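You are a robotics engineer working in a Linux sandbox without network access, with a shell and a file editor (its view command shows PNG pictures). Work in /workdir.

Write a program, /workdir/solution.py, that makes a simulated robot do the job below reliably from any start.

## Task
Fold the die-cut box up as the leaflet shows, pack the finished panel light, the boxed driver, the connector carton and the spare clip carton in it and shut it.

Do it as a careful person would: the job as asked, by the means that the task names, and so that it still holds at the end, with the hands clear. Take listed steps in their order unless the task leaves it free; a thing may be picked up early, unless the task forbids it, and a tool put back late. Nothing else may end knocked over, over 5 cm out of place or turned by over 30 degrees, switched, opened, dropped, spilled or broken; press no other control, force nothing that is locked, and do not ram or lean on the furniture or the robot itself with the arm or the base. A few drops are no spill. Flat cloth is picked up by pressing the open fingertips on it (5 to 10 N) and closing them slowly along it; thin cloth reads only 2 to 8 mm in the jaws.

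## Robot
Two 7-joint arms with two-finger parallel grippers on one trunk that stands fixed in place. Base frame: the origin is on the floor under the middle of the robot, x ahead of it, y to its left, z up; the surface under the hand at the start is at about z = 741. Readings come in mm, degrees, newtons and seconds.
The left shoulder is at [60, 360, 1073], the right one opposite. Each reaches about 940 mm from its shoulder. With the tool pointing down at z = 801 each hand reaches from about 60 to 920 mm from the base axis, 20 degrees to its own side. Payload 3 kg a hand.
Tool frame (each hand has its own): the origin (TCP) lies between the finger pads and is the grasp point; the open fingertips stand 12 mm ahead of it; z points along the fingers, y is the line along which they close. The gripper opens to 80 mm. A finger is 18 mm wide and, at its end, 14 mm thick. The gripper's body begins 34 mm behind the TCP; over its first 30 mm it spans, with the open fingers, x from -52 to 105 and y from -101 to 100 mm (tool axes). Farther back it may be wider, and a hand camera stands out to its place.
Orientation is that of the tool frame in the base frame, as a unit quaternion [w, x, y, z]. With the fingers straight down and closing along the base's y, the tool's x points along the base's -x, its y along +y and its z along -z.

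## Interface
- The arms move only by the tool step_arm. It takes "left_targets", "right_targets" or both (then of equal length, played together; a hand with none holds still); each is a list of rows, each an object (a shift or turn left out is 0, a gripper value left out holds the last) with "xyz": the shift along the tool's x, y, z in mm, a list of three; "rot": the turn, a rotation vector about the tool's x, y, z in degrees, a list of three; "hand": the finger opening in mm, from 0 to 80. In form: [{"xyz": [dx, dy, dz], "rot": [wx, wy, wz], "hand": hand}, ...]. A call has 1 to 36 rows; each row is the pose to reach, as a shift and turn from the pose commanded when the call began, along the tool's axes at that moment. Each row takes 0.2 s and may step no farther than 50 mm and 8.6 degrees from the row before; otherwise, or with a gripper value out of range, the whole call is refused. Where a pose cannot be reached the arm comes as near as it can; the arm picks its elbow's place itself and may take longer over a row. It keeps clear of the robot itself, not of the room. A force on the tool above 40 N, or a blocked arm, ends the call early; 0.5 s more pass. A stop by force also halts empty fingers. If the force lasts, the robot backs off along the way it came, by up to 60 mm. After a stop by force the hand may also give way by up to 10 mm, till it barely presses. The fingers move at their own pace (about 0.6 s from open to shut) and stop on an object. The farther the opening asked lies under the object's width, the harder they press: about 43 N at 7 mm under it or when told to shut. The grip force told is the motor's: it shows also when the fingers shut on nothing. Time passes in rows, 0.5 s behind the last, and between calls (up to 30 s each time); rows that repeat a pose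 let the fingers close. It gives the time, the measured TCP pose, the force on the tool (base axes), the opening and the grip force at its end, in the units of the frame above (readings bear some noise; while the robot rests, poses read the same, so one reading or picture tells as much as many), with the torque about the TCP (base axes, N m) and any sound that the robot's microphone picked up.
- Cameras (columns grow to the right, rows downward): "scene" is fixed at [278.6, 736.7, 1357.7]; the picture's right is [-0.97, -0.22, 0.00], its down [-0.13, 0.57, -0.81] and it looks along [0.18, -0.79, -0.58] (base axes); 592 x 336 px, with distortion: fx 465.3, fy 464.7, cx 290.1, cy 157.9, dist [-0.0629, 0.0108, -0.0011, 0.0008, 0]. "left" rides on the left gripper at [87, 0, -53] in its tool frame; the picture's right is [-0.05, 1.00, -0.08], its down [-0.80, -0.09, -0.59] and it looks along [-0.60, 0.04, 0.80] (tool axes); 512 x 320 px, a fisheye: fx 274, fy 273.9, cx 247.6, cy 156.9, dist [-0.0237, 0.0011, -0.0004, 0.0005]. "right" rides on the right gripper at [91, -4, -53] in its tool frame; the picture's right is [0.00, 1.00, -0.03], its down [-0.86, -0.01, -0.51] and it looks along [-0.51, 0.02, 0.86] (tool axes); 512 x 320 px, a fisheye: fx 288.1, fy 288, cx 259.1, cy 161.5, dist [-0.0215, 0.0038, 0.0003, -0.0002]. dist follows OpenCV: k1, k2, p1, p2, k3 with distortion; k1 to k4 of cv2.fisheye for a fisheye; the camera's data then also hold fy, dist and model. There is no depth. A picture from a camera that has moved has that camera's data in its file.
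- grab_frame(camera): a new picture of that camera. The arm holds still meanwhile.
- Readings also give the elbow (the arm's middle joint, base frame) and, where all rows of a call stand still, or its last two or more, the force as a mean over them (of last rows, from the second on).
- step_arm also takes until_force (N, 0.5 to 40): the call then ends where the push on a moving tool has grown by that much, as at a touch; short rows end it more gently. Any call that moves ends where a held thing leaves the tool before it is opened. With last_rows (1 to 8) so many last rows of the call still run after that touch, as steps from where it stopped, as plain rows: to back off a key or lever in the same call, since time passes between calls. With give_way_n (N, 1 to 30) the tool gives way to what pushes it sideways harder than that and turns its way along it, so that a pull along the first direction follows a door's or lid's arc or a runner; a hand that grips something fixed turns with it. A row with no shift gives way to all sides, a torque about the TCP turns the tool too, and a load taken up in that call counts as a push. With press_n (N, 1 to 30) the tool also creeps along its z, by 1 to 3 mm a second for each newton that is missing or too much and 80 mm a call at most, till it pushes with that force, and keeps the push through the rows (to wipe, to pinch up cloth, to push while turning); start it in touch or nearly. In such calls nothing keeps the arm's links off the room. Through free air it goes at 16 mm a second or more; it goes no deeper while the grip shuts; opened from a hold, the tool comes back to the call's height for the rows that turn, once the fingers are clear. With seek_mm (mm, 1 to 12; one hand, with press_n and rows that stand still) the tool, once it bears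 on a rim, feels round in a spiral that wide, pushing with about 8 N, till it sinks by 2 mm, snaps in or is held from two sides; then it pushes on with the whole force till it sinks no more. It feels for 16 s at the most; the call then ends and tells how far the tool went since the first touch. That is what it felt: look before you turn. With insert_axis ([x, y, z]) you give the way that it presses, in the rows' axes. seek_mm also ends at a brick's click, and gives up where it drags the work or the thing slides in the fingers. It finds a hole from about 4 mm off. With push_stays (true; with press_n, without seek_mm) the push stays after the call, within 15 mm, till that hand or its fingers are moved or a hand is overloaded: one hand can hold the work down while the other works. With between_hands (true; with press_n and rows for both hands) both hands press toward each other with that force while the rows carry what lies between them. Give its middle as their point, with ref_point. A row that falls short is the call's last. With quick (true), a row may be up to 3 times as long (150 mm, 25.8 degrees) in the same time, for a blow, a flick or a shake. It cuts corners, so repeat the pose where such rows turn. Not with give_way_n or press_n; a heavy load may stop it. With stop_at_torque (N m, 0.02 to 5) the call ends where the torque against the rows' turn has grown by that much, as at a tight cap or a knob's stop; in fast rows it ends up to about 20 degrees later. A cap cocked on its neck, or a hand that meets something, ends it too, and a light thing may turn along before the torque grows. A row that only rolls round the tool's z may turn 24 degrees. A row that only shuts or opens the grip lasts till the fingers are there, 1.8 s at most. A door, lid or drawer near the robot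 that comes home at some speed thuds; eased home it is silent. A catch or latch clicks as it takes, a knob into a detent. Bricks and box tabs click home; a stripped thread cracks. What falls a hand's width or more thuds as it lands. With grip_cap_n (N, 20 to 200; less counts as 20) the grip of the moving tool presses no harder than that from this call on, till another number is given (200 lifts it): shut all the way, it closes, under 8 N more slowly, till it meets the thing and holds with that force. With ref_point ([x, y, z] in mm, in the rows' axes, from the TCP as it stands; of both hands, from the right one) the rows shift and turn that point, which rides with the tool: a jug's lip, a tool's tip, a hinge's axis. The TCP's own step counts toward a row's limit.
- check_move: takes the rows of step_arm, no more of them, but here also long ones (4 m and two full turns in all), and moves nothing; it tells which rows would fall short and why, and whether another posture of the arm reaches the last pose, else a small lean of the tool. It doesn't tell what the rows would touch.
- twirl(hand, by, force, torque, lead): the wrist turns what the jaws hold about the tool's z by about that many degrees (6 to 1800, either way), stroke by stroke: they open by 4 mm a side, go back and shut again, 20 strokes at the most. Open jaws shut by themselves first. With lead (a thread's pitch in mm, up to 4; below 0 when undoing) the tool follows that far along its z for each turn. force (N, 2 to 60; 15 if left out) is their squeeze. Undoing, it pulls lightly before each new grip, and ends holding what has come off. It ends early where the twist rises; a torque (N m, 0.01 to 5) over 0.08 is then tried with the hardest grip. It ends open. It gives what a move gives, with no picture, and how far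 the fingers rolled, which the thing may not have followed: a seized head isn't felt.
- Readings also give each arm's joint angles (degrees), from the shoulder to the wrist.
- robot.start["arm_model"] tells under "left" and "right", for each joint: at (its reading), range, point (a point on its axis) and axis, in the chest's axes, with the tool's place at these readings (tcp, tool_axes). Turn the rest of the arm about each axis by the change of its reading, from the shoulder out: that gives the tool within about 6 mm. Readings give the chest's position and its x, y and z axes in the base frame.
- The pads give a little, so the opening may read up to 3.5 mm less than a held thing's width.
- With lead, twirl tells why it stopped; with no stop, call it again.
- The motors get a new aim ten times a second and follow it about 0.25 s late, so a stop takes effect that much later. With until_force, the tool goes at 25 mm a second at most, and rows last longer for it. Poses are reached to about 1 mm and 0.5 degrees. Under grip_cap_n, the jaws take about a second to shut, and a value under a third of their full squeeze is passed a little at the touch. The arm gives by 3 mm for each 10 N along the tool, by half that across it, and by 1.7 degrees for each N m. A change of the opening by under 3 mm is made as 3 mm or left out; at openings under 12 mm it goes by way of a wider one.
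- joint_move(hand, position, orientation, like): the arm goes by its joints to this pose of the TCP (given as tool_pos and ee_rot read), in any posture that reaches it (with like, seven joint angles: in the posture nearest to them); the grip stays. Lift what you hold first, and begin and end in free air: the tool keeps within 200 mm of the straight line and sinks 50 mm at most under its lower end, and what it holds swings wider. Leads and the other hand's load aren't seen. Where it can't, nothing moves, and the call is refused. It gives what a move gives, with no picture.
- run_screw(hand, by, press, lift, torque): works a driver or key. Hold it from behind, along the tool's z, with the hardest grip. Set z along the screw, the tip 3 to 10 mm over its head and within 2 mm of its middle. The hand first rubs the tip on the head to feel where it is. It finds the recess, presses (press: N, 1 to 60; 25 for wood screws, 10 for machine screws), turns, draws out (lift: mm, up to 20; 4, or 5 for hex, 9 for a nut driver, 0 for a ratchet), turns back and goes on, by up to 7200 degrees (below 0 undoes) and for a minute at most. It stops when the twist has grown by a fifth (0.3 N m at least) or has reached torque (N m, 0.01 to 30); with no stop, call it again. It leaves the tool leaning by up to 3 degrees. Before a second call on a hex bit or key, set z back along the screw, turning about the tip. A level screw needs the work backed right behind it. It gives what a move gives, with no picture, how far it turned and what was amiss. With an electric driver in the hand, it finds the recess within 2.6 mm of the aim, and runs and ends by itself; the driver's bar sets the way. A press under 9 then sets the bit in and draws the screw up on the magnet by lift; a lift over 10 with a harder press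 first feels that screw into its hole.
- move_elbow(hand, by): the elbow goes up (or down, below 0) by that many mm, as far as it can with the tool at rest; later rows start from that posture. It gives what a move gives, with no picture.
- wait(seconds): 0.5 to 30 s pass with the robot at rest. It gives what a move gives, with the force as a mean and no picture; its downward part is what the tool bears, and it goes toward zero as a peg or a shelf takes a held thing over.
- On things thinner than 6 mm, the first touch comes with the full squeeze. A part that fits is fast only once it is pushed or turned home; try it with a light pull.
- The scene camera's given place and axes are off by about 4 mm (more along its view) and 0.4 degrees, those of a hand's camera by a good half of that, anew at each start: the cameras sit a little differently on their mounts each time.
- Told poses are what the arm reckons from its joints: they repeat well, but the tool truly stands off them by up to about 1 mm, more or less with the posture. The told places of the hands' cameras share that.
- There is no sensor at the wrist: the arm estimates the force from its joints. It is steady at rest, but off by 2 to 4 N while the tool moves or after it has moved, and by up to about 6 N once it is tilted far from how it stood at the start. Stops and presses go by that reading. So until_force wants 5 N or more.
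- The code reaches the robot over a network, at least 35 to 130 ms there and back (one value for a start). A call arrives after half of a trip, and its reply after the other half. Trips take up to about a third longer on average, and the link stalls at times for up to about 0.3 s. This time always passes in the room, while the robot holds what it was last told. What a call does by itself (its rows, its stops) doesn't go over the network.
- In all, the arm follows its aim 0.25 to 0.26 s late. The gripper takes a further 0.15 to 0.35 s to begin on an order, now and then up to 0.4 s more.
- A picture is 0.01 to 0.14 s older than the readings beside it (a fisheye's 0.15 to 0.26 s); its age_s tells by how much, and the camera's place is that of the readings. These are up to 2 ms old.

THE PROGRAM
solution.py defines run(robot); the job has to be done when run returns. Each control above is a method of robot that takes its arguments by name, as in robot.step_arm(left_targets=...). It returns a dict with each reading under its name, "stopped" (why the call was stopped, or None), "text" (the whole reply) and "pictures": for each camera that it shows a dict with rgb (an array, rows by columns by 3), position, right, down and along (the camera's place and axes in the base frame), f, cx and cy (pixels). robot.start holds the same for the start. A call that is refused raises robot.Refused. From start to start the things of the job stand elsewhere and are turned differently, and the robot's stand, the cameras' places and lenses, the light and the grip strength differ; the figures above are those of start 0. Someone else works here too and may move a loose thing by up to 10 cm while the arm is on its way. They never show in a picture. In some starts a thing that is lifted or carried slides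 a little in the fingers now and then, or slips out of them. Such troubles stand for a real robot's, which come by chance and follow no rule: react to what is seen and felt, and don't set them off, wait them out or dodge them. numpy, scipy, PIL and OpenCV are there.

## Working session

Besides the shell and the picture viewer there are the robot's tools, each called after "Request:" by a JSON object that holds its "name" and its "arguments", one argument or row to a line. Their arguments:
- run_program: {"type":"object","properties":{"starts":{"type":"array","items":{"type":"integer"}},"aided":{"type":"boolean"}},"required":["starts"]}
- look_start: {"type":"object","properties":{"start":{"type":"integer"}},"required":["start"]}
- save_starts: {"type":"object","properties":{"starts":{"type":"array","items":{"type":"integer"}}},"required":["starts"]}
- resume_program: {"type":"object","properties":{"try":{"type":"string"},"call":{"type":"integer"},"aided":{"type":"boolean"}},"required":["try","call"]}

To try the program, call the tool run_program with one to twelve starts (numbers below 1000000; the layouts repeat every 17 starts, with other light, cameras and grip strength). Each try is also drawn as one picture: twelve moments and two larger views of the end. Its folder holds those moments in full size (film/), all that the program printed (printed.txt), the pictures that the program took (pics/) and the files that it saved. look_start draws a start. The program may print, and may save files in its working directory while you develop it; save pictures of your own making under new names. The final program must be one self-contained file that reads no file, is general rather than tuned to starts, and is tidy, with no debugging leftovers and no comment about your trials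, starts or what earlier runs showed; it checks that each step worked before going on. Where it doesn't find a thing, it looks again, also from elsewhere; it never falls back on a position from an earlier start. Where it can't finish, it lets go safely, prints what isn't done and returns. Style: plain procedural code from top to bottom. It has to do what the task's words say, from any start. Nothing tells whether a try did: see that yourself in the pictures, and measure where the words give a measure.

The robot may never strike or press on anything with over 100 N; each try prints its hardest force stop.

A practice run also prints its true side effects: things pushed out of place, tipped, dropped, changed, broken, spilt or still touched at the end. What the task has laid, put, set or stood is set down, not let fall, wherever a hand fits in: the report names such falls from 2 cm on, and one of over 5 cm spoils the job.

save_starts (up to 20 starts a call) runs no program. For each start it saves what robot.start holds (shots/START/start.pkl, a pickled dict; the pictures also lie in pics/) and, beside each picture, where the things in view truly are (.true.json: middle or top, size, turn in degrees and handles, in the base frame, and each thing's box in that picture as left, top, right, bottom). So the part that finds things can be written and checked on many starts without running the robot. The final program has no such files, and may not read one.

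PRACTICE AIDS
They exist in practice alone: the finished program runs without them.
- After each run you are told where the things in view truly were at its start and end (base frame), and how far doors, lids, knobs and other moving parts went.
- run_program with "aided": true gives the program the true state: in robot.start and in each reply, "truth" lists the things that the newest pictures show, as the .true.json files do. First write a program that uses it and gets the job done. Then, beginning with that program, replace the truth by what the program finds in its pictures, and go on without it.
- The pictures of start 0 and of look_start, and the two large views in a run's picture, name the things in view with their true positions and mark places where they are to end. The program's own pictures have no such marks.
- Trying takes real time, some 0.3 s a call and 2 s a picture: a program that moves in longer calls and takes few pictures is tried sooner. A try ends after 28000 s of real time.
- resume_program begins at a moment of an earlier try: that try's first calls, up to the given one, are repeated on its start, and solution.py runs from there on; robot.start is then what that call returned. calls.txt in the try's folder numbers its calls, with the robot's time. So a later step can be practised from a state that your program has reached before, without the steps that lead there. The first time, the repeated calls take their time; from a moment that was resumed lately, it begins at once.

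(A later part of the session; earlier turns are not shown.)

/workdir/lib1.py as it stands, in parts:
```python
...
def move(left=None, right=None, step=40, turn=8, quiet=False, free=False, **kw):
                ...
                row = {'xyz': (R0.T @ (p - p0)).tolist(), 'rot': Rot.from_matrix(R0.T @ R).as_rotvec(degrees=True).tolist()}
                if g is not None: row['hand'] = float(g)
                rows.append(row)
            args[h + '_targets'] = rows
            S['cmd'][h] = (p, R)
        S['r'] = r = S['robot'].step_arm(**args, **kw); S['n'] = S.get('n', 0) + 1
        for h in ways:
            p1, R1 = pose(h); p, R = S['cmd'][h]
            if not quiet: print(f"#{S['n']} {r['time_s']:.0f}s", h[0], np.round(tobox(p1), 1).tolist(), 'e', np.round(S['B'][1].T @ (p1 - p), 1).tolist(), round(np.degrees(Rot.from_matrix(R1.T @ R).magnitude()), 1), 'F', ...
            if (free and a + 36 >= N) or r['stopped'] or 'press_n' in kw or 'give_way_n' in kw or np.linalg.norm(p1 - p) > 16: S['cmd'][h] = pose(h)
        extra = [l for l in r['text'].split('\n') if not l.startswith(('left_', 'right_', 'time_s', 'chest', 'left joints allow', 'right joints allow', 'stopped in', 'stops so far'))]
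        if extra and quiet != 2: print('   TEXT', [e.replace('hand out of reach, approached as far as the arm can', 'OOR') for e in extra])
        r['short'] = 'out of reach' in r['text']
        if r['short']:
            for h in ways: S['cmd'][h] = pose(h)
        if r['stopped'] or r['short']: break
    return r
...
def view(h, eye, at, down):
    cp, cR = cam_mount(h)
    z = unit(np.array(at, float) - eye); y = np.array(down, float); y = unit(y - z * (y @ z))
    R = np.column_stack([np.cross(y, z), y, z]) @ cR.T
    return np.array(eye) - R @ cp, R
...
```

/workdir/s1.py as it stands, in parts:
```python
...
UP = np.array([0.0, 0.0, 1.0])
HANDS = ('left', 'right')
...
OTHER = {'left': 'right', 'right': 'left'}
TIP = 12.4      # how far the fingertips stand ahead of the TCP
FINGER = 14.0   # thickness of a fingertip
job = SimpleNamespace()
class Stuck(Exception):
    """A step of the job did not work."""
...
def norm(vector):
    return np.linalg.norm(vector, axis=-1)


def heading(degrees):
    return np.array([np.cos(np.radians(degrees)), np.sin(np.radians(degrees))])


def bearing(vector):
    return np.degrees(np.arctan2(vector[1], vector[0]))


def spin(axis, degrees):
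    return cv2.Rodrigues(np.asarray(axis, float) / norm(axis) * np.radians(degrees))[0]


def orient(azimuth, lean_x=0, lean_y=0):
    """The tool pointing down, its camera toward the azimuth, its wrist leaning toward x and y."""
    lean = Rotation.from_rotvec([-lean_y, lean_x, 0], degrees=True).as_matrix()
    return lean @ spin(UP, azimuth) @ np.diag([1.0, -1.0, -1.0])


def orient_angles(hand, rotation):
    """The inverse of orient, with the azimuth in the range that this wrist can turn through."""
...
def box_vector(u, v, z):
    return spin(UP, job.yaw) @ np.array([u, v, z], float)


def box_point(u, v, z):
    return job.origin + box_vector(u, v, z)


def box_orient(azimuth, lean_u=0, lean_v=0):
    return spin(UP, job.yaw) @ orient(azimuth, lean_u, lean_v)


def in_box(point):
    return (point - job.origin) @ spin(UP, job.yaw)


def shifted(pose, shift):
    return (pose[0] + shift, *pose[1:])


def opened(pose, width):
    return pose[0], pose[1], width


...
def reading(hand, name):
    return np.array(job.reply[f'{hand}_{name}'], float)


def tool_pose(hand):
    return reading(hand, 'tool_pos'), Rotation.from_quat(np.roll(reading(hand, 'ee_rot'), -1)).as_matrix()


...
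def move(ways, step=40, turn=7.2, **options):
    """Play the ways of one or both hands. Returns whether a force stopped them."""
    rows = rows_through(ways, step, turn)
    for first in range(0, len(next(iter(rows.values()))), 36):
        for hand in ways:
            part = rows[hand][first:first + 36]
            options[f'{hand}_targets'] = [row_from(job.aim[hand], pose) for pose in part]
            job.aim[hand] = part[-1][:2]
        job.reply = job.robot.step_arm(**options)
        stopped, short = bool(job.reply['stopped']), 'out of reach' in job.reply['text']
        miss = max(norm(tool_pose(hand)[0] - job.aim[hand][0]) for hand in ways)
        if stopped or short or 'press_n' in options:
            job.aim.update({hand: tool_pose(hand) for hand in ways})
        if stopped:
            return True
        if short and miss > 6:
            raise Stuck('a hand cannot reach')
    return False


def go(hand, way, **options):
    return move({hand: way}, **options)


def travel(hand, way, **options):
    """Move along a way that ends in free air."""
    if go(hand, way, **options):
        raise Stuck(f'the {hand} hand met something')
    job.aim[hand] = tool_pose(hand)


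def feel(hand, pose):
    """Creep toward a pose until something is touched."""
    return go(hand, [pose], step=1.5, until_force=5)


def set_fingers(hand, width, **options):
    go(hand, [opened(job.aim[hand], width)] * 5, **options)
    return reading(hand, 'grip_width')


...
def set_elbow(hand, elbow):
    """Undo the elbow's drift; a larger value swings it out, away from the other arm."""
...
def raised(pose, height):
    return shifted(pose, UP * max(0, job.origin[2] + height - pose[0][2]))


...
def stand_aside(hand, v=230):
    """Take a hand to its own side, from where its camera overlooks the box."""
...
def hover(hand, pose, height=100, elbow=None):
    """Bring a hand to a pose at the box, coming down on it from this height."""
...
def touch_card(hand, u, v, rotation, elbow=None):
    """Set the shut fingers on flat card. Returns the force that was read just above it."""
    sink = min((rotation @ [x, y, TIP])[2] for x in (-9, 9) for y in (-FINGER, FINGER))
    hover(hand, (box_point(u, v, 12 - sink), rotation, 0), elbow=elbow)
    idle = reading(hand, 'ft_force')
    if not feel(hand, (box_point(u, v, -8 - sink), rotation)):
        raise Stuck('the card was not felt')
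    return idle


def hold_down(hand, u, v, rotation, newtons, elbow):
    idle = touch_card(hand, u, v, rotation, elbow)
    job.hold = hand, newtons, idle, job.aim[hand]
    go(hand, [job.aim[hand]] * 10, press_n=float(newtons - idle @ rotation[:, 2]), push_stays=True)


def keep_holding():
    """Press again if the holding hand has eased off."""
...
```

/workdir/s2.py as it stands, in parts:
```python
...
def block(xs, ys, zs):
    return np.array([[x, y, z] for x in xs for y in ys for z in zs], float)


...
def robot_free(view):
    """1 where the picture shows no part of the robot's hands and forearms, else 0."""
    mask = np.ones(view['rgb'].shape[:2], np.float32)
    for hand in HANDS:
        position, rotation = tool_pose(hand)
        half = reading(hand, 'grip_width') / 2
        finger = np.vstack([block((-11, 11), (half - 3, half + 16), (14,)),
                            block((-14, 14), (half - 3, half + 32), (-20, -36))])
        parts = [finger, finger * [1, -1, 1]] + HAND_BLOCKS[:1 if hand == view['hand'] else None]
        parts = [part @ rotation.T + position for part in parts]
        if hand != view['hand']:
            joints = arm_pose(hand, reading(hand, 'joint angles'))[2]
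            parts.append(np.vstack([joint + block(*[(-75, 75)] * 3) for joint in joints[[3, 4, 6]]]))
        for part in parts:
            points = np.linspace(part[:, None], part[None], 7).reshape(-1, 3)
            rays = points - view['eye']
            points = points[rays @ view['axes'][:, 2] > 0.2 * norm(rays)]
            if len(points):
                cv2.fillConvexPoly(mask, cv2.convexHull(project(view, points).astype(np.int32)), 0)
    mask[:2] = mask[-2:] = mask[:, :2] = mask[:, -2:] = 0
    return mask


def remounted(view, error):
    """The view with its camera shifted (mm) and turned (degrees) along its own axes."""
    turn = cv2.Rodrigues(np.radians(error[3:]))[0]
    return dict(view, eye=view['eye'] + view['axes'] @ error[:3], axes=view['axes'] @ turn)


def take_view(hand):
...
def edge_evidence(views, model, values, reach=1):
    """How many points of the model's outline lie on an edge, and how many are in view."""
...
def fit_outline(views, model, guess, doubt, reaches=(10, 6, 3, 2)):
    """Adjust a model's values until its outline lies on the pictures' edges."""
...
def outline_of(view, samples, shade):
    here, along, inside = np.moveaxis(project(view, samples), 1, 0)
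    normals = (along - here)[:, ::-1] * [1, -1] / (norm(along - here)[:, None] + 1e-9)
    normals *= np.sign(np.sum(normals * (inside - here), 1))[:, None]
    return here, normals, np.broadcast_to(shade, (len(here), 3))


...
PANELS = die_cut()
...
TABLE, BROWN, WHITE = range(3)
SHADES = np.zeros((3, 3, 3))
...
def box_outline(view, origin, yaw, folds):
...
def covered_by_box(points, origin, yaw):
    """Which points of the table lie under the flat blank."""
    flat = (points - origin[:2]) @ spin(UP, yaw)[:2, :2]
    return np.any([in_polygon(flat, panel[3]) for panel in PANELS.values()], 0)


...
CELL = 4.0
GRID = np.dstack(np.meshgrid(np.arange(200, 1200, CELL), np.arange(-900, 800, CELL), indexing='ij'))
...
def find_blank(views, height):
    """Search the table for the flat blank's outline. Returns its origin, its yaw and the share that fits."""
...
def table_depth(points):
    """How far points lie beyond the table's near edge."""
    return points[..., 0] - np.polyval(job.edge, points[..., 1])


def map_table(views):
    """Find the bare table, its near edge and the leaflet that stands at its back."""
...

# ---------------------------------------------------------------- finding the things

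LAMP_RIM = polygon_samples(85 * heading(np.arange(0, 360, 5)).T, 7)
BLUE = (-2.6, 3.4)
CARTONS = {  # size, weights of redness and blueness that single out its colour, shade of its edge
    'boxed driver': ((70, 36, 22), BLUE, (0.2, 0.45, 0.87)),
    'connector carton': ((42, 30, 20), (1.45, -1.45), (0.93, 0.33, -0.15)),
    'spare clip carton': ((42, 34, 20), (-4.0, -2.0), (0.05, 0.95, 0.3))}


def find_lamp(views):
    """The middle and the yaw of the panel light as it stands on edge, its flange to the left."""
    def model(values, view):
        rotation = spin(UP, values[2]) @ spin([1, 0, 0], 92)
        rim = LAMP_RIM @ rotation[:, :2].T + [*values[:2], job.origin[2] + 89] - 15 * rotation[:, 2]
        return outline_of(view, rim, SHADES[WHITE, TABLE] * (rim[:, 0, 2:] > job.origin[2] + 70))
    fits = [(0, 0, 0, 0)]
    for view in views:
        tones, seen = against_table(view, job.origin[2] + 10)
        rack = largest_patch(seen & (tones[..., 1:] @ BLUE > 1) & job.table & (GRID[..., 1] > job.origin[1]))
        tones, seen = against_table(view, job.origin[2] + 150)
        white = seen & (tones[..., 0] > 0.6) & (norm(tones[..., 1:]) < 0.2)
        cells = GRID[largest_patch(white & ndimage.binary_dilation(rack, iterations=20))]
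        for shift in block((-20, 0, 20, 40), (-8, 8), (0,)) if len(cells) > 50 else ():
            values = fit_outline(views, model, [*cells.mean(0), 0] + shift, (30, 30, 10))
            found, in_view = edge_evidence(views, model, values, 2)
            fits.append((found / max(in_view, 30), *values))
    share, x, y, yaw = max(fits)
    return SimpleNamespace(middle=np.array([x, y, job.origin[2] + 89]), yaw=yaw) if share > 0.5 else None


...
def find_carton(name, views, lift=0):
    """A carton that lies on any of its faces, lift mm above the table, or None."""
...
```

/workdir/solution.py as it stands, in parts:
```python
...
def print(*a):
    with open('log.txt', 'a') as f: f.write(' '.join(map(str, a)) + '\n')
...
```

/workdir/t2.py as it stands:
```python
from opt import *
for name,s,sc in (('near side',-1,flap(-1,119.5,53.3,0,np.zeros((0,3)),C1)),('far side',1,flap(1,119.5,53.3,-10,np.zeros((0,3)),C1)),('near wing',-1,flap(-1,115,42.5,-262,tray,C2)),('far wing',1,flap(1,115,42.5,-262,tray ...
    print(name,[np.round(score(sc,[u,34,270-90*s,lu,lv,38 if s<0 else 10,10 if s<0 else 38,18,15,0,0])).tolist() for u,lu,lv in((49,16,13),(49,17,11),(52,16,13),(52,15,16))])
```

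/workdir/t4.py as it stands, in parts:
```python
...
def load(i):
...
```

```bash
cd /workdir && sed -n '/^def pinch_ear/,/^def run/p' runs/048_start12/solution.py; grep TRUTH runs/048_start12/log.txt | cut -c1-130 | head -4; grep TRUTH runs/047_start12/log.txt | cut -c1-130 | head -3; python3 -c "
import pickle,numpy as np
st=pickle.load(open('shots/0/start.pkl','rb'));print(st['arm_model']['right']['range'],st['arm_model']['left']['range'][6], st['arm_model']['right']['point'][0])"; python3 --version; tail -3 runs/066_start12/calls.txt | cut -c1-200; ls runs/066_start12
```

```text
def pinch_ear(s, t, w=8):
    h = 'left' if t > 0 else 'right'
    R = T(180 - 90 * t)
    hover(h, P(118 * s, 135 * t, 36), R, 56, 85)
    go(h, [(P(118 * s, 70 * t, 36), R, 56)], step=12, quiet=True)
    go(h, [(P(122 * s, 68 * t, 36), R, 30), (P(122 * s, 68 * t, 36), R, w)])
    truth((h,), tag='pinch')
    go(h, [(P(120 * s, 70 * t, 36), R, 30), (P(120 * s, 70 * t, 36), R, 50)], quiet=True, step=20)
    truth((h,), tag='open')
    go(h, [(P(119 * s, 115 * t, 36), R, 56), (P(119 * s, 115 * t, 95), R, 56)], quiet=True, free=True, step=20)
    truth((h,), tag='free', setbox=True)

def run(robot):
#14 TRUTH pinch lBaEa=90 lFrEa=169 lSi=76 rBaEa=89 [([486.0, 22.0, 733.0], 167.0, 0)]
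#16 TRUTH open lBaEa=90 lFrEa=142 lSi=77 rBaEa=89 [([486.0, 22.0, 733.0], 167.0, 0)]
#18 TRUTH free lBaEa=90 lFrEa=87 lSi=77 rBaEa=89 [([486.0, 22.0, 733.0], 167.0, 0)]
#34 TRUTH free InWa=3 WaTo=34 lBaEa=90 lFrEa=87 lSi=77 rBaEa=89 rFrEa=90 rSi=85 [([487.0, 20.0, 733.0], 167.0, 0)]
#13 TRUTH pinch lBaEa=90 lFrEa=61 lSi=90 rBaEa=89 rFrEa=172 rSi=84 [([485.0, 20.0, 733.0], 168.0, 0)]
#15 TRUTH open lBaEa=90 lFrEa=61 lSi=90 rBaEa=89 rFrEa=143 rSi=83 [([485.0, 20.0, 733.0], 168.0, 0)]
#17 TRUTH free lBaEa=90 lFrEa=61 lSi=90 rBaEa=89 rFrEa=90 rSi=82 [([485.0, 21.0, 733.0], 168.0, 0)]
[[-164.0, 164.0], [-99.0, 99.0], [-164.0, 164.0], [6.0, 174.0], [-164.0, 164.0], [-33.0, 179.0], [-209.0, 119.0]] [-209.0, 119.0] [60.0, -360.0, 0.0]
Python 3.13.15
461 820.7 s grab_frame
462 823.6 s step_arm
463 823.6 s grab_frame
calls.txt
film
film.png
log.txt
pics
printed.txt
solution.py
```

```bash
cd /workdir && python3 - <<'EOF'
s=open('s2.py').read()
s=s.replace('''# ---------------------------------------------------------------- finding the things
''','''# ---------------------------------------------------------------- finding the things

def fit_box(views, creases, doubt):
    """Update the box's place and the angles of these creases. Returns the share of its outline that fits."""
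    def model(values, view):
        folds = job.folds | dict(zip(creases, values[3:]))
        return box_outline(view, np.r_[values[:2], job.origin[2]], values[2], folds)
    values = np.array([*job.origin[:2], job.yaw, *(job.folds[name] for name in creases)], float)
    doubt = [doubt, doubt, doubt / 4] + [10] * len(creases)
    values = fit_outline(views, model, values, doubt, (12, 6, 3))
    for k in range(3, len(values)):
        trials = [np.r_[values[:k], angle, values[k + 1:]] for angle in range(0, 110, 4)]
        values = max(trials, key=lambda trial: np.dot(edge_evidence(views, model, trial, 2), (1, -0.4)))
    values = fit_outline(views, model, values, doubt, (3, 2))
    found, in_view = edge_evidence(views, model, values, 1.5)
    share = found / max(in_view, 30)
    if share > 0.45:
        job.origin[:2], job.yaw = values[:2], values[2]
        job.folds.update(zip(creases, values[3:]))
    return share


def look(hands, *creases):
    """Measure anew where the box stands and how far these creases are folded."""
    views = [take_view(hand) for hand in hands]
    if fit_box(views, creases, 8) <= 0.45:
        raise Stuck('the box is not where or how it should be')
    return views

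''')
open('s2.py','w').write(s)
EOF
cat > s3.py <<'EOF'


# ---------------------------------------------------------------- getting ready

WORK_YAW = -9.0
ELBOW = {'left': 10, 'right': 38}
SHOULDER = np.array([60.0, -360.0])


def survey():
    """Look over the table and find the blank, the panel light and the cartons."""
    for shift in (0, -70, 60):
        views = []
        for x, lean, *places in ((440, 20, 230, -360), (570, 10, 380, -280), (690, 0, 180, -450)):
            for hand, y in zip(HANDS, places):
                travel(hand, [(np.array([x + shift, y + shift, 1080.0]), orient(180, lean), 80)])
            views += [take_view(hand) for hand in HANDS]
        job.origin, job.yaw, share = find_blank(views, 741)
        if share < 0.6:
            continue
        map_table(views)
        lamp = find_lamp(views[::2])
        if lamp is None:
            continue
        job.rack = lamp.middle
        job.cartons = {name: find_carton(name, views[1::2]) for name in CARTONS}
        if all(job.cartons.values()):
            return
    raise Stuck('not everything was found')


def work_place():
    """Where the blank is folded: clear of the rack, with its near side over the table's edge."""
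    y = min(20, job.rack[1] - 345)
    edge = np.polyval(job.edge, y)
    return np.array([np.clip(480, edge + 125, edge + 140), y])


def distance_to(mask):
    return ndimage.distance_transform_edt(~mask) * CELL


def at_place(field, points):
    cells = np.clip(np.round((points[..., :2] - GRID[0, 0]) / CELL), 0, np.subtract(field.shape, 1)).astype(int)
    return field[cells[..., 0], cells[..., 1]]


def room_around_blank():
    """How far each place of the table is from all that the blank will pass over."""
    path = np.linspace([*job.origin[:2], job.yaw], [*work_place(), WORK_YAW], 5)
    path = np.vstack([path, path[-1] + [40, 180, 0]])
    return distance_to(np.any([covered_by_box(GRID, place, place[2]) for place in path], 0))


def grasp_clearance(name, pose):
    """How far the open hand stays from the leaflet and from the other cartons."""
    half = pose[2] / 2 + FINGER + 3
    hand = np.vstack([block((-9, 9), (-half, half), (TIP, 0)), block((-30, 30), np.arange(-100, 101, 25), (-34,)),
                      block((-52, 106), (-25, 25), (-50, -100))]) @ pose[1].T + pose[0]
    gaps = [norm(hand[:, None, :2] - job.leaflet).min(initial=100) + 10]
    for other in (job.cartons[other] for other in job.cartons if other != name):
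        local = (hand - other.foot) @ spin(UP, other.yaw)
        gaps.append(norm(np.maximum(abs(local) - np.multiply(other.size, (0.5, 0.5, 1)), 0)).min())
    return min(gaps)


def choose_grasp(name, spans, leans):
    """The best grasp with the jaws along the carton's length (span 0) or width (span 1), or None."""
    carton = job.cartons[name]
    outward = carton.foot[:2] - SHOULDER
    options = []
    for span in spans:
        for turn in (90 * span + 90, 90 * span + 270):
            relative = (carton.yaw + turn - bearing(outward) - 85) % 360 + 85
            azimuth = relative + bearing(outward)
            camera_far = np.cos(np.radians(relative)) > 0
            for lean in leans if relative < 378 and 100 < azimuth < 420 else ():
                toward = heading(azimuth + 180 * camera_far)
                pose = (carton.foot + max(20, carton.size[2] - 6) * UP, orient(azimuth, *toward * lean),
                        min(carton.size[span] + 20, 80))
                reach = norm(outward + 210 * np.sin(np.radians(lean)) * toward)
                clearance = grasp_clearance(name, pose)
                if reach < 772 and clearance > 4 and (camera_far or lean <= 20):
                    options.append((lean + pose[2] / 4 + abs(relative - 200) / 20 - 3 * min(clearance, 20), pose))
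    return min(options, key=lambda option: option[0])[1] if options else None


def spot_carton(name):
    """Look at a carton from close by, and around for it if it is no longer there."""
    last = job.cartons[name].foot[:2]
    places = [last, last + [50, -40], job.aim['right'][0][:2], box_point(-40, -200, 0)[:2], box_point(-40, 0, 0)[:2]]
    places += [np.array([np.polyval(job.edge, y) + depth, y]) for y in (-350, -550) for depth in (120, 380)]
    for number, place in enumerate(places):
        for height in (300 if number else 180, 180, 200):
            outward = place - [0.4 * height, 0] - SHOULDER
            eye = SHOULDER + outward / norm(outward) * np.clip(norm(outward), 300, 730)
            lean = 20 if norm(outward) < 280 else 0
            above = np.r_[eye, job.origin[2] + height], orient(180, lean), 80
            travel('right', [raised(job.aim['right'], 180), above])
            set_elbow('right', 0)
            views = [take_view('right')]
            carton = find_carton(name, views)
            if carton is None:
                break
            job.cartons[name], moved, place = carton, norm(carton.foot[:2] - place), carton.foot[:2]
            if height < 300 and moved < 25 and carton.share > 0.8:
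                return
    raise Stuck(f'the {name} was not found')


def take_carton(name, grasp):
    """Pick a carton up. Returns whether it is in the fingers."""
    position, rotation, width = grasp
    travel('right', [raised(grasp, 150)])
    set_elbow('right', 0)
    travel('right', [shifted(grasp, 30 * UP)], step=20)
    if not feel('right', grasp):
        held = set_fingers('right', 0, grip_cap_n=20)
        if held > 15 and abs(min(held + 21, 80) - width) < 4:
            return not go('right', [raised((position, rotation), 95)], step=15) and holds_something('right')
        set_fingers('right', width)
    travel('right', [raised(job.aim['right'], 95)], step=15)
    return False


def holds_something(hand):
    return reading(hand, 'grip_width') > 15 and reading(hand, 'grasp_force') > 5


def set_aside(name, room):
    """Put a carton on a free part of the table that is easy to reach."""
    for _ in range(4):
        spot_carton(name)
        carton, grasp = job.cartons[name], choose_grasp(name, (0, 1), (0, 20, 32, 44))
        if grasp is None:
            break
        reach = norm(GRID - SHOULDER)
        leaflet = np.zeros(room.shape, bool)
        leaflet[tuple(((job.leaflet - GRID[0, 0]) / CELL).astype(int).T)] = True
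        margins = [room - 95, distance_to(~job.table) - 55, distance_to(leaflet) - 135, 740 - reach, reach - 330,
                   work_place()[1] - 200 - GRID[..., 1], np.full(room.shape, 10)]
        margins += [norm(GRID - other.foot[:2]) - 105 for other in job.cartons.values() if other is not carton]
        spot = GRID.reshape(-1, 2)[np.argmax(30 * np.min(margins, 0) - norm(GRID - carton.foot[:2]))]
        down = np.r_[spot, grasp[0][2]], grasp[1]
        if take_carton(name, grasp) and not go('right', [raised(down, 95), shifted(down, 18 * UP)], step=20):
            feel('right', shifted(down, -8 * UP))
            carton.foot[:2], placed = spot, holds_something('right')
            set_fingers('right', grasp[2])
            travel('right', [raised(down, 120)], step=20)
            if placed:
                return
    raise Stuck(f'the {name} could not be moved')


def clear_work_place():
    room = room_around_blank()
    for name, carton in sorted(job.cartons.items(), key=lambda item: at_place(room, item[1].foot)):
        if at_place(room, carton.foot) < 50 + norm(carton.size[:2]) / 2:
            set_aside(name, room)


def look_at_blank():
    for hand in HANDS:
        stand_aside(hand)
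    origin, yaw, share = find_blank([take_view(hand) for hand in HANDS], job.origin[2])
    if share < 0.5:
        raise Stuck('the blank was not found')
    job.origin[:2], job.yaw = origin[:2], yaw


def slide_blank():
    """Slide the blank to the work place under both hands; touching it tells the table's height."""
    look_at_blank()
    for _ in range(4):
        touch_card('left', 10, 70, box_orient(180))
        touch_card('right', 60, -190, box_orient(180))
        job.origin[2] = np.mean([job.aim[hand][0][2] for hand in HANDS]) - TIP - 3
        shift, turn = np.r_[work_place() - job.origin[:2], 0], WORK_YAW - job.yaw
        ways = {}
        for hand in HANDS:
            position, rotation = job.aim[hand]
            ways[hand] = [(position - depth * UP, rotation) for depth in (1, 2, 3)]
            for t in np.linspace(0, 1, 6):
                turned = spin(UP, turn * t)
                ways[hand].append((job.origin + shift * t + turned @ (position - job.origin) - 4 * UP, turned @ rotation))
        move(ways, step=8, turn=2)
        for hand in HANDS:
            travel(hand, [raised(job.aim[hand], 105)])
        look_at_blank()
        if norm(work_place() - job.origin[:2]) < 12 and abs(WORK_YAW - job.yaw) < 3:
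            return
    raise Stuck('the blank did not slide')


def check_cameras():
    """Find how each hand's camera truly sits, from views of the flat blank from three sides."""
    views = []
    for hand, v, azimuth in (('left', 60, 0), ('right', -110, 360)):
        views.append(take_view(hand))
        for pose in ((box_point(90, v, 235), box_orient(azimuth)), (box_point(-70, v, 210), box_orient(180, 10))):
            travel(hand, [pose])
            views.append(take_view(hand))
        stand_aside(hand)

    def model(values, view):
        error = values[3:9] if view['hand'] == 'left' else values[9:]
        return box_outline(remounted(view, error), np.r_[values[:2], job.origin[2]], values[2], job.folds)
    values = fit_outline(views, model, np.r_[job.origin[:2], job.yaw, np.zeros(12)],
                         [10, 10, 2] + 2 * [2.5, 2.5, 2.5, 0.25, 0.25, 0.25], (6, 3, 2))
    job.origin[:2], job.yaw, job.mount = values[:2], values[2], {'left': values[3:9], 'right': values[9:]}


# ---------------------------------------------------------------- folding the tray

def end_name(s):
    return 'far' if s > 0 else 'near'


def lift_edge(hand, edge, out, radius, azimuth, elbow, load, rise, onward):
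    """Raise a flat panel: push one finger's pad on its cut edge and carry the edge up by friction.

    The ways rise and onward are lists of (mm inward, height, opening, lean toward v).
    """
    out, corner = box_vector(*out, 0), box_point(*edge, 0)
    overhangs = table_depth(corner) < -18
    upright = spin(np.cross(UP, out), 10 if overhangs else 3) @ box_orient(azimuth)
    finger = np.sign(upright[:, 1] @ out)

    def at(inward, height, width=60, lean=0):
        rotation = spin(box_vector(-1, 0, 0), lean) @ upright
        return corner - out * inward + height * UP - rotation @ [0, finger * width / 2, TIP], rotation, width
    hover(hand, at(-6, 8), 90, elbow)
    if feel(hand, at(-6, -5)):
        corner[2] += job.aim[hand][0][2] - at(0, 0)[0][2]
    else:
        corner[2], load = corner[2] - 4, 4.5
    push = 5
    for _ in range(7):
        keep_holding()
        stopped = go(hand, [at(-6, -0.7), at(push, -0.7)], step=1.4)
        while not stopped and reading(hand, 'grasp_force') < load and reading(hand, 'ft_force') @ out < 25 and push < 32:
            push += min(4, 1.6 * (load + 0.9 - reading(hand, 'grasp_force')))
            stopped = go(hand, [at(push, -0.7)], step=1.4)
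        arc = [at(push + radius - np.sqrt(radius ** 2 - z ** 2), z) for z in (0.5, *range(2, 23, 2), 25)]
        stopped = stopped or go(hand, arc + [at(push - 3 + x, z) for x, z in rise], step=4)
        if not stopped and reading(hand, 'grasp_force') > 1.2:
            travel(hand, [at(push - 4 + x, *rest) for x, *rest in onward], step=8)
            return
        go(hand, [at(-6, 34), at(-6, 6), at(-6, 3), at(-6, 1.5)], step=12)
        push, load = push - 1.5, min(load + 1.5, 10)
    raise Stuck('a panel did not lift')


def overfold(hand, s, crease, width, tops):
    """Push a raised side or wing far over with the shut fingers, so that it springs back to upright."""
    rotation = box_orient(270 + 90 * s, 0, -14 * s)

    def at(angle):
        cosine, sine = heading(angle)
        radius = width if angle < 90 else width - 13
        height = max(1.5 + radius * sine - 1.5 * cosine - (13 + 10 * cosine if angle < 90 else 0), 4)
        return box_point(crease[0] + s * (radius * cosine + 1.5 * sine + 9), crease[1], height + TIP), rotation, 0
    keep_holding()
    hover(hand, at(25), 70)
    way = [at(angle) for angle in (35, 45, 55, 65)]
    for top in tops:
        angles = (*np.linspace(80, top - 15, 6), top - 11, top - 8, top - 5, top - 2, top)
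        go(hand, way + [at(angle) for angle in angles])
        way = [at(125), at(105)]
    travel(hand, way + [at(80), at(65), shifted(at(65), 50 * UP)])


def fold_side(s):
    hand, name = 'right' if s > 0 else 'left', f'{end_name(s)} side'
    if s > 0:
        hold_down('left', -40, 25, box_orient(180, -12, 12), 19, 5)
    else:
        hold_down('right', 45, -30, box_orient(335, 14, -12), 19, 30)
    lift_edge(hand, (172.8 * s, -10 * s), (s, 0), 53.3, 180 + 90 * s, 30 if s > 0 else 5, 6.3, [(14, 32), (24, 38)],
              [(36, 40, 42, -8 * s), (53, 42, 24, -14 * s), (15, 36, 24, -14 * s), (15, 75, 24, -14 * s)])
    job.folds[name] = 45
    look([hand], name)
    for tops in (np.linspace(147, 154, 6), (154, 156), (157, 159)):
        overfold(hand, s, (119.5 * s, -25 * s), 53.3, np.add(tops, 2 * s))
        job.folds[name] = 82
        look([hand], name)
        if job.folds[name] > 76:
            break
    else:
        raise Stuck(f'the {name} does not stay up')
    stand_aside(hand)
    stand_aside(OTHER[hand])
    look(HANDS, name)


def fold_ear(s, t):
    """Grip an ear and turn it in, then pinch it flat against its side so that it stays square."""
    hand, side = 'left' if t > 0 else 'right', f'{end_name(s)} side'
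    name = f"{end_name(s)} {'front' if t > 0 else 'back'} ear"
    upright = box_orient(180 - 90 * t)
    leaning = box_orient(180 - 90 * t, 3 * s)
    crease = box_point(119.5 * s, 94.3 * t, 1.5) - 40 * leaning[:, 2]

    def turned(angle, width):
        turn = spin(-leaning[:, 2], angle * s * t)
        return crease + turn @ box_vector(0, 38 * t, 0), turn @ leaning, width

    def at(u, v, width, z=36):
        return box_point(u * s, v * t, z), upright, width
    keep_holding()
    hover(hand, shifted(turned(0, 56), box_vector(6 * s, 0, 0)), 95, 5)
    go(hand, [turned(0, 20)] + [turned(0, 5)] * 3)
    go(hand, [turned(angle, 5) for angle in (*np.linspace(0, 120, 18), *np.linspace(120, 60, 10))])
    travel(hand, [turned(60, 30)] * 3 + [shifted(turned(60, 30), 45 * UP)])
    for width in (8, 6):
        hover(hand, at(118, 135, 56), 85)
        go(hand, [at(118, 70, 56)], step=12)
        go(hand, [at(114, 68, 30), at(115, 68, 20), at(117, 68, 13), at(118.5, 68, width), at(118.5, 68, width)])
        travel(hand, [at(116, 70, 30), at(118, 70, 50), at(119, 115, 56), at(119, 115, 80, 110)], step=20)
        job.folds[name] = 88
        look([hand], name, side)
        if job.folds[name] > 76:
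            return
    raise Stuck(f'the {name} does not stay in')


def fold_ears():
    for t, holder, v in ((1, 'right', -170), (-1, 'left', 140)):
        hold_down(holder, 0, v, box_orient(180 + 90 * t), 15, 8)
        fold_ear(1, t)
        fold_ear(-1, t)
        stand_aside(OTHER[holder])
        stand_aside(holder)
        look(HANDS, 'far side', 'near side')


def raise_front():
    """Lift the inner wall, grip it and crease the front wall up against the ears."""
    def at(angle, width):
        cosine, sine = heading(angle)
        return box_point(0, 97.5 + 55 * cosine, 45 + 47 * sine), box_orient(180, 0, angle / 15), width
    lift_edge('left', (0, 209), (0, 1), 80, 180, 20, 6.3, [(12, 35), (26, 47)],
              [(42, 53), (52, 54), (30, 49), (10, 34), (-8, 34)])
    keep_holding()
    way = [(box_point(0, v, z), box_orient(180), 76) for v, z in ((176, 48), (176, 26), (160, 30))]
    go('left', way + [at(0, width) for width in (60, 36, 12, 0, 0, 0)], step=6, grip_cap_n=200)
    if not 0.5 < reading('left', 'grip_width') < 8:
        raise Stuck('the inner wall was not gripped')
    go('left', [at(angle, 0) for angle in np.linspace(0, 91, 14)])
    travel('left', [at(angle, 0) for angle in np.linspace(90, 50, 6)] + [at(50, 40)] * 3 + [shifted(at(50, 40), 45 * UP)])
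    job.folds.update(front=42, ledge=33, inner=3)
    look(['left'])


def roll_front():
    """Roll the inner wall over the ears with one finger while the other backs the front wall."""
    def at(wall, slope, radius, lean, width=None):
        top = np.array([97.5, 1.5]) + 53 * heading(wall)
        contact = (top + 7 * heading(wall + min(0.8 * (slope - wall), 90)) + radius * heading(slope)
                   + 1.5 * heading(slope - 90))
        rotation = box_orient(180, 0, lean)
        if width:
            return box_point(0, *contact) - rotation @ [0, -width / 2 - FINGER, TIP], rotation, width
        outward = heading(wall - 90)
        width = (top + 1.5 * outward - contact) @ outward / (heading(-lean) @ outward)
        return box_point(0, *contact) - rotation @ [0, -width / 2, TIP], rotation, width
    keep_holding()
    hover('left', shifted(at(42, 72, 45, 5, 30), box_vector(0, 22, 0)), 125)
    jammed = (go('left', [at(42, 72, 45, 5, 30), at(60, 99, 45, 12, 50), at(74, 125, 45, 18, 60), at(77, 150, 45, 22, 56)], step=10)
              or go('left', [at(77, 160, 29, 22), at(77, 168, 28, 22)], step=4)
              or go('left', [at(78, 178, 28, 22), at(90, 180, 28, 20)], step=2)
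              or go('left', [at(91, 172, 28, 20), at(90, 184, 28, 20)], step=2))
    if not jammed:
        stand_aside('right')
        jammed = go('left', [at(90, slope, 28, np.interp(slope, (184, 240), (20, 0))) for slope in np.linspace(186, 245, 20)])
    if jammed:
        raise Stuck('the inner wall jammed')


def lock_front():
    """Squeeze the two walls together and press them down until the tabs click into their slots."""
    upright = box_orient(180)
    go('left', [(box_point(0, 99.5 - w / 2, z), upright, w) for w, z in ((26, 42), (29, 37), (32, 32), (32, 28))], step=3)
    job.heard = ''
    for v in (89, 89, 92, 92, 92):
        go('left', [(box_point(0, v, 28), upright, 30)] * 4)
        if set_fingers('left', 0, grip_cap_n=200) < 10.5:
            break
    go('left', [(box_point(0, 94.5, 28), upright, 30)] * 4)
    set_fingers('left', 0, grip_cap_n=200)
    set_fingers('left', 0, grip_cap_n=20)
    for newtons in (12, 20, 27):
        if job.heard.count('click') < 2:
            go('left', [job.aim['left']] * 10, press_n=newtons)
    travel('left', [opened(shifted(job.aim['left'], 3 * UP), 40)] * 4 + [raised(job.aim['left'], 105)])
    stand_aside('left')
    if job.heard.count('click') < 2:
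        raise Stuck('the tabs did not click home')
    job.folds.update({name: 90 for name in PANELS if job.folds[name]})
    look(HANDS)


def fold_front():
    hold_down('right', 0, -38, box_orient(270, 0, -16), 19, 30)
    raise_front()
    roll_front()
    lock_front()


# ---------------------------------------------------------------- creasing the lid

def pinch_side(v):
    hover('left', (box_point(-120, v, 43), box_orient(90), 28), elbow=10)
    if not 0.5 < set_fingers('left', 0, grip_cap_n=200) < 8:
        raise Stuck('the side wall was not gripped')


def let_side_go():
    set_fingers('left', 28)
    travel('left', [raised(job.aim['left'], 105)])
    stand_aside('left')


def shift_tray(y):
    """Slide the tray along the table by its near wall, with the lid well on the table."""
    lid = spin(UP, WORK_YAW) @ [0, -262, 0]
    x = max(np.polyval(job.edge, y + lid[1]) + 105 - lid[0], np.polyval(job.edge, y) + 125)
    pinch_side(-40)
    job.origin[:2], job.yaw = (x, y), WORK_YAW
    go('left', [(box_point(-120, -40, 43.5), box_orient(90))], step=12, turn=2)
    let_side_go()
    stand_aside('right')
    look(HANDS)


def fold_wing(s):
    hand, name, v = 'right' if s > 0 else 'left', f'{end_name(s)} wing', -262
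    holder = OTHER[hand]
    stand_aside('right', 480)
    hold_down(holder, -52 * s, v + 34 * s, box_orient(270 - 90 * s, -16 * s, 13 * s), 19, ELBOW[holder])
    lift_edge(hand, (157.5 * s, v), (s, 0), 42.5, 180 + 90 * s, ELBOW[hand], 9.3 if s > 0 else 6, [(14, 28), (20, 31)],
              [(28, 32, 46, -9 * s), (36, 32, 32, -18 * s), (10, 28, 24, -18 * s), (-10, 45, 24, -18 * s), (-10, 70, 24, -18 * s)])
    job.folds[name] = 40
    look([hand], name)
    for top in (167, 171):
        overfold(hand, s, (115 * s, v - 12 * s), 42.5, [top])
        job.folds[name] = 85
        look([hand], name)
        if job.folds[name] > 81:
            break
    if job.folds[name] < 75:
        raise Stuck(f'the {name} does not stay up')
    stand_aside('left')
    stand_aside('right', 400)
    look(HANDS, name)


def backward(angle):
    """The direction of a panel behind the tray that has risen by this angle."""
    return box_vector(0, *heading(180 - angle))


def on_lid(angle, distance):
    """A point of the lid's middle line; up to 90 degrees the back wall turns with the lid."""
    return box_point(0, -97.5, 1.5) + 53 * backward(min(angle, 90)) + distance * backward(angle)


def raise_back():
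    """Crease the back wall by lifting the lid at its far wing."""
    def at(angle, width):
        grip = on_lid(angle, 117) + box_vector(117, 0, 0) + 30 * backward(angle + 90)
        return grip, box_orient(270, 0, angle - 18), width
    hover('right', at(0, 30), 110, 25)
    if not 0.5 < set_fingers('right', 0, grip_cap_n=200) < 8:
        raise Stuck('the wing was not gripped')
    go('right', [at(angle, 0) for angle in np.linspace(0, 64, 24)])
    go('right', [at(angle, 0) for angle in np.linspace(60, 20, 9)] + [at(20, 30)] * 4)
    travel('right', [shifted(at(20, 30), 60 * UP)], step=15)
    travel('right', [(box_point(-150, -300, 150), box_orient(180), 80)])
    job.folds['back'] = 12
    look(['right'], 'back')
    if job.folds['back'] < 5:
        raise Stuck('the back wall did not crease')


def flap_grip(lid, flap, width, out=26):
    return on_lid(lid, 185.2) + out * backward(lid + flap), box_orient(180, 0, lid + flap - 90), width


def on_back_pad(point, lean, width):
    """The pose that puts the tip of the rear finger's pad at this point."""
    rotation = box_orient(180, 0, lean)
    return point - rotation @ [0, -width / 2, TIP], rotation, width


def behind_lid(angle, distance, lean=-35, width=76):
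    return on_back_pad(on_lid(angle, distance) - 1.5 * backward(angle + 90), lean, width)


def hook_under(end):
    """Slip the rear finger under the raised lid, whose end lies this far from its crease."""
    low = np.degrees(18 / (end + 53))
    travel('right', [raised(job.aim['right'], 150), shifted(behind_lid(low, end + 30), 120 * UP)])
    set_elbow('right', 0)
    travel('right', [behind_lid(2.2 * low, end + 30)], step=15)
    if go('right', [behind_lid(low, end + 25), behind_lid(low, end - 12)], until_force=6, step=3):
        raise Stuck('the finger did not get under the lid')


def fold_flap():
    """Lift the lid by the flap's end, grip the flap, and fold it over while laying the lid down."""
    def pressing(flap, radius, lean, width):
        return on_back_pad(on_lid(0, 185.2) + radius * backward(flap) - 1.5 * backward(flap + 90), lean, width)
    hook_under(229.5)
    go('right', [behind_lid(angle, np.interp(angle, (4, 45), (217, 200)), np.interp(angle, (15, 45), (-35, -45)))
                 for angle in np.linspace(5, 45, 16)])
    go('right', [behind_lid(45, 200, -45, width) for width in (60, 44, 28, 12)] + [flap_grip(45, 0, 0)] * 4, step=8)
    if not 0.5 < reading('right', 'grip_width') < 8:
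        raise Stuck('the flap was not gripped')
    go('right', [flap_grip(45 - 44 * t, 90 * t, 0) for t in np.linspace(0, 1, 24)]
       + [flap_grip(1, flap, 0) for flap in (97, 104, 111, 118)])
    go('right', [pressing(118, 14, 28, 8), pressing(118, 16, 24, 14), pressing(118, 19, 18, 20),
                 pressing(120, 23, 12, 26), pressing(122, 27, 6, 32), pressing(125, 30, 0, 36)])
    for top in (168, 170, 170):
        go('right', [pressing(flap, 30, 0, 36) for flap in np.linspace(125, top, 12)])
        go('right', [pressing(flap, 30, 0, 36) for flap in np.linspace(top, 105, 6)])
    travel('right', [pressing(80, 30, 0, 50), shifted(pressing(80, 30, 0, 50), 70 * UP)], step=10)
    job.folds.update(back=0, flap=92)


def crease_lid():
    shift_tray(min(90, job.rack[1] - 165))
    fold_wing(-1)
    fold_wing(1)
    pinch_side(30)
    raise_back()
    fold_flap()
    let_side_go()
    stand_aside('right', 400)
    look(HANDS, 'flap')
    if job.folds['flap'] < 75:
        raise Stuck('the flap does not stay folded')
EOF
cat > s4.py <<'EOF'


# ---------------------------------------------------------------- packing

LAMP_PLACE = np.array([26.0, -10.0])
CARTON_LANE = -86.5


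def take_lamp():
    """Lift the panel light out of its rack by its top."""
    for _ in range(3):
        views = []
        for shift in ((-50, -80), (-10, 80)):
            travel('left', [raised(job.aim['left'], 260), (job.rack + [*shift, 250], orient(180, 12), 80)])
            views.append(take_view('left'))
        lamp = find_lamp(views)
        if lamp is None:
            continue
        job.rack = lamp.middle
        grasp = lamp.middle + 58 * UP, orient(180 + lamp.yaw), 70
        travel('left', [shifted(grasp, 100 * UP)])
        set_elbow('left', 0)
        travel('left', [shifted(grasp, 50 * UP)], step=20)
        if not go('left', [grasp], step=3, until_force=6) and 32 < set_fingers('left', 0, grip_cap_n=200) < 40:
            if not go('left', [shifted(grasp[:2], 85 * UP)], step=10) and holds_something('left'):
                return
        set_fingers('left', 70)
    raise Stuck('the panel light could not be lifted')


def lay_lamp():
    """Lean the light on the front wall, face up, let it go, and push it off the wall."""
    along, across = box_vector(0, *heading(35)), box_vector(0, *heading(125))
    leaning = box_point(24, 87.3, 56.8) + 29 * along + 18 * across, box_orient(0, 0, 55)
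    if go('left', [(box_point(24, 120, 235), box_orient(0)), shifted(leaning, 70 * UP), shifted(leaning, 25 * UP)], step=25):
        raise Stuck('the panel light slipped')
    feel('left', shifted(leaning, -8 * UP))
    resting = job.aim['left']
    go('left', [opened(resting, width) for width in (36, 38, 42, 46, 50, 54, 54, 54)])
    travel('left', [shifted(resting, 55 * along), shifted(resting, 55 * along + 40 * UP)], step=12)
    upright = box_orient(90)
    travel('left', [(box_point(25, 160, 170), upright, 0), (box_point(25, 135, 110), upright)])
    go('left', [(box_point(25, v, z), upright) for v, z in ((112, 102), (104, 96), (98, 92))], step=2.5)


def find_lamp_in_box(views):
    """Where the light's face lies in the tray, as (u, v), or None unless it lies flat."""
    def model(values, view):
        return outline_of(view, LAMP_RIM @ np.eye(2, 3) + box_point(*values, 39), SHADES[WHITE, BROWN])
    fits = []
    for u, v, _ in block((0, 15, 30), (-25, -10, 5), (0,)):
        values = fit_outline(views, model, (u, v), (20, 20))
        found, in_view = edge_evidence(views, model, values)
        fits.append((found / max(in_view, 60), *values))
    return np.array(max(fits)[1:]) if max(fits)[0] > 0.55 else None


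def slide_lamp(u, v, shift):
    """Press lightly on the light's face and slide it."""
    upright = box_orient(90)
    hover('left', (box_point(u, v, 66), upright, 0), 92)
    idle = reading('left', 'ft_force')
    if not feel('left', (box_point(u, v, 45), upright)):
        raise Stuck('the panel light was not felt')
    pose = job.aim['left']
    go('left', [pose] * 3 + [shifted(pose, box_vector(*shift, 0))], press_n=float(np.clip(6 + idle[2], 2, 12)), step=2)
    travel('left', [raised(job.aim['left'], 110)])
    stand_aside('left', 150)


def pack_lamp():
    shift_tray(min(90, job.rack[1] - 300))
    hold_down('right', 0, -222, box_orient(270, 0, -10), 14, 10)
    take_lamp()
    lay_lamp()
    slide_lamp(25, -35, (0, -30))
    for _ in range(4):
        place = find_lamp_in_box(look(['left']))
        if place is None:
            slide_lamp(25, -35, (0, -10))
        elif np.any(abs(place - LAMP_PLACE) > (2.5, 3)):
            slide_lamp(*place, LAMP_PLACE - place)
        else:
            stand_aside('left')
            stand_aside('right')
            return
    raise Stuck('the panel light does not lie in its place')


def lower_carton(v, width):
    """Carry the held carton over the lid, and set it down beside the light. Returns whether it lies there."""
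    upright = box_orient(180 if orient_angles('right', job.aim['right'][1])[0] < 300 else 360)
    position = job.aim['right'][0]
    corner = np.array([min(position[0], job.origin[0] + 60), position[1], position[2]]), job.aim['right'][1]
    if go('right', [corner, (box_point(CARTON_LANE + 30, -230, 98), upright), (box_point(CARTON_LANE, v, 98), upright)], step=25):
        return False
    for u in CARTON_LANE + np.array([0, -5, 5]):
        if go('right', [(box_point(u, v, 88), upright)], step=10):
            return False
        if not go('right', [(box_point(u, v, 34), upright)], step=3, until_force=6):
            feel('right', (box_point(u, v, 19), upright))
        if not holds_something('right'):
            return False
        if in_box(job.aim['right'][0])[2] < 38:
            set_fingers('right', width + 5)
            travel('right', [raised(job.aim['right'], 95)], step=10)
            return True
        go('right', [raised(job.aim['right'], 88)], step=10)
    raise Stuck('a carton does not fit in')


def nudge(start, end):
    """Push a carton along its lane with the shut fingers."""
    upright = job.aim['right'][1]
    travel('right', [(box_point(CARTON_LANE, start, 95), upright, 0), (box_point(CARTON_LANE, start, 75), upright)])
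    if not go('right', [(box_point(CARTON_LANE, start, 26), upright)], step=3, until_force=6):
        go('right', [(box_point(CARTON_LANE, end, 26), upright)], step=3, until_force=6)
    away = shifted(job.aim['right'], box_vector(0, 4 * np.sign(start - end), 0))
    travel('right', [away, raised(away, 95)], step=15)


def pack_carton(name, span, v):
    for _ in range(5):
        spot_carton(name)
        grasp = choose_grasp(name, [span], [0])
        if grasp is None:
            set_aside(name, distance_to(covered_by_box(GRID, job.origin, job.yaw)))
        elif take_carton(name, grasp) and lower_carton(v, reading('right', 'grip_width')):
            del job.cartons[name]
            return
    raise Stuck(f'the {name} could not be packed')


def pack_cartons():
    look(HANDS)
    pack_carton('boxed driver', 0, -28)
    nudge(30, -5)
    pack_carton('connector carton', 1, 38)
    nudge(2, 35)
    pack_carton('spare clip carton', 1, 15)
    stand_aside('right')
    look(HANDS)


# ---------------------------------------------------------------- shutting

def astride_corner(angle, flap, slide=0, slack=0):
    """One fingertip on the lid's back, the other bending the flap in to this angle."""
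    reach = np.array([55.2, 1.5]) + 26 * heading(flap) + 1.5 * heading(flap - 90)
    return shifted(behind_lid(angle, 130, angle - 180 + bearing(reach), norm(reach) + slack), box_vector(0, slide, 0))


def ease_lid_up():
    """Lift the lid by its flap once, so that it rests a little above the table."""
    hover('right', flap_grip(0, 92, 40, 32), 110, 5)
    if not 0.5 < set_fingers('right', 0, grip_cap_n=200) < 8:
        raise Stuck('the flap was not gripped')
    go('right', [flap_grip(56 * t, 92 - 17 * t, 0, 32) for t in np.linspace(0, 1, 14)])
    travel('right', [flap_grip(56 * t, 92 - 17 * t, 0, 32) for t in np.linspace(1, 0.25, 8)]
           + [flap_grip(14, 88, 40, 32)] * 4 + [flap_grip(14, 88, 40, 80)])
    job.folds['back'] = 12


def shut_lid():
    pinch_side(40)
    ease_lid_up()
    let_side_go()
    stand_aside('left', 300)
    look(HANDS, 'back')
    hook_under(185.2)
    go('right', [behind_lid(angle, np.interp(angle, (5, 30, 90), (174, 168, 160))) for angle in np.linspace(5, 100, 28)])
    go('right', [behind_lid(102, 150, -45), astride_corner(105, 90, slack=12)], step=8)
    for angles in ((105, 130), (130, 150), (150, 163), (163, 169)):
        way = [astride_corner(angle, np.interp(angle, (105, 130), (95, 108)), np.interp(angle, (105, 160), (0, 10)))
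               for angle in np.linspace(*angles, 8)]
        if go('right', way, until_force=12):
            raise Stuck('the lid jammed')
    for angles in ((169, 175), (175, 181)):
        go('right', [behind_lid(angle, 140, -10) for angle in np.linspace(*angles, 8)], until_force=12, step=4)
    go('right', [job.aim['right']] * 10, press_n=12)
    travel('right', [raised(job.aim['right'], 130)], step=8)
    stand_aside('right')
    job.folds.update(back=90, lid=90, flap=90)
    look(HANDS, 'lid')
    if job.folds['lid'] < 87:
        raise Stuck('the lid is not down')


# ---------------------------------------------------------------- the whole job

def begin(robot):
    job.robot, job.reply, job.arms, job.heard = robot, robot.start, robot.start['arm_model'], ''
    job.aim = {hand: tool_pose(hand) for hand in HANDS}
    job.mount = {hand: np.zeros(6) for hand in HANDS}
    job.folds = dict.fromkeys(PANELS, 0)


def near_side():
    fold_side(-1)


def far_side():
    fold_side(1)


STEPS = [survey, clear_work_place, slide_blank, check_cameras, near_side, far_side, fold_ears, fold_front, crease_lid,
         pack_lamp, pack_cartons, shut_lid]
EOF
python3 - <<'EOF'
s=open('/workdir/s1.py').read()
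s=s.replace("""        stopped, short = bool""","""        job.heard += job.reply['text'].partition('heard:')[2].partition('\\n')[0]
        stopped, short = bool""")
open('/workdir/s1.py','w').write(s)
EOF
grep -n "heard" -A1 -B1 runs/052_start12/log.txt | cut -c1-200 | head
```

```text
4-#4 445s l [-0.1, 94.9, 25.9] e [0.7, 0.2, -1.7] 0.3 F [-6, 1, 19] w 9.2 17 o [0, -2, 1] 
5:   TEXT ['heard: click, click']
6-#5 TRUTH  FrWa=90 InWa=100 WaTo=80 lBaEa=90 lFrEa=90 lSi=89 rBaEa=89 rSi=89 [([487.0, 22.0, 733.0], 167.0, 0)]
```

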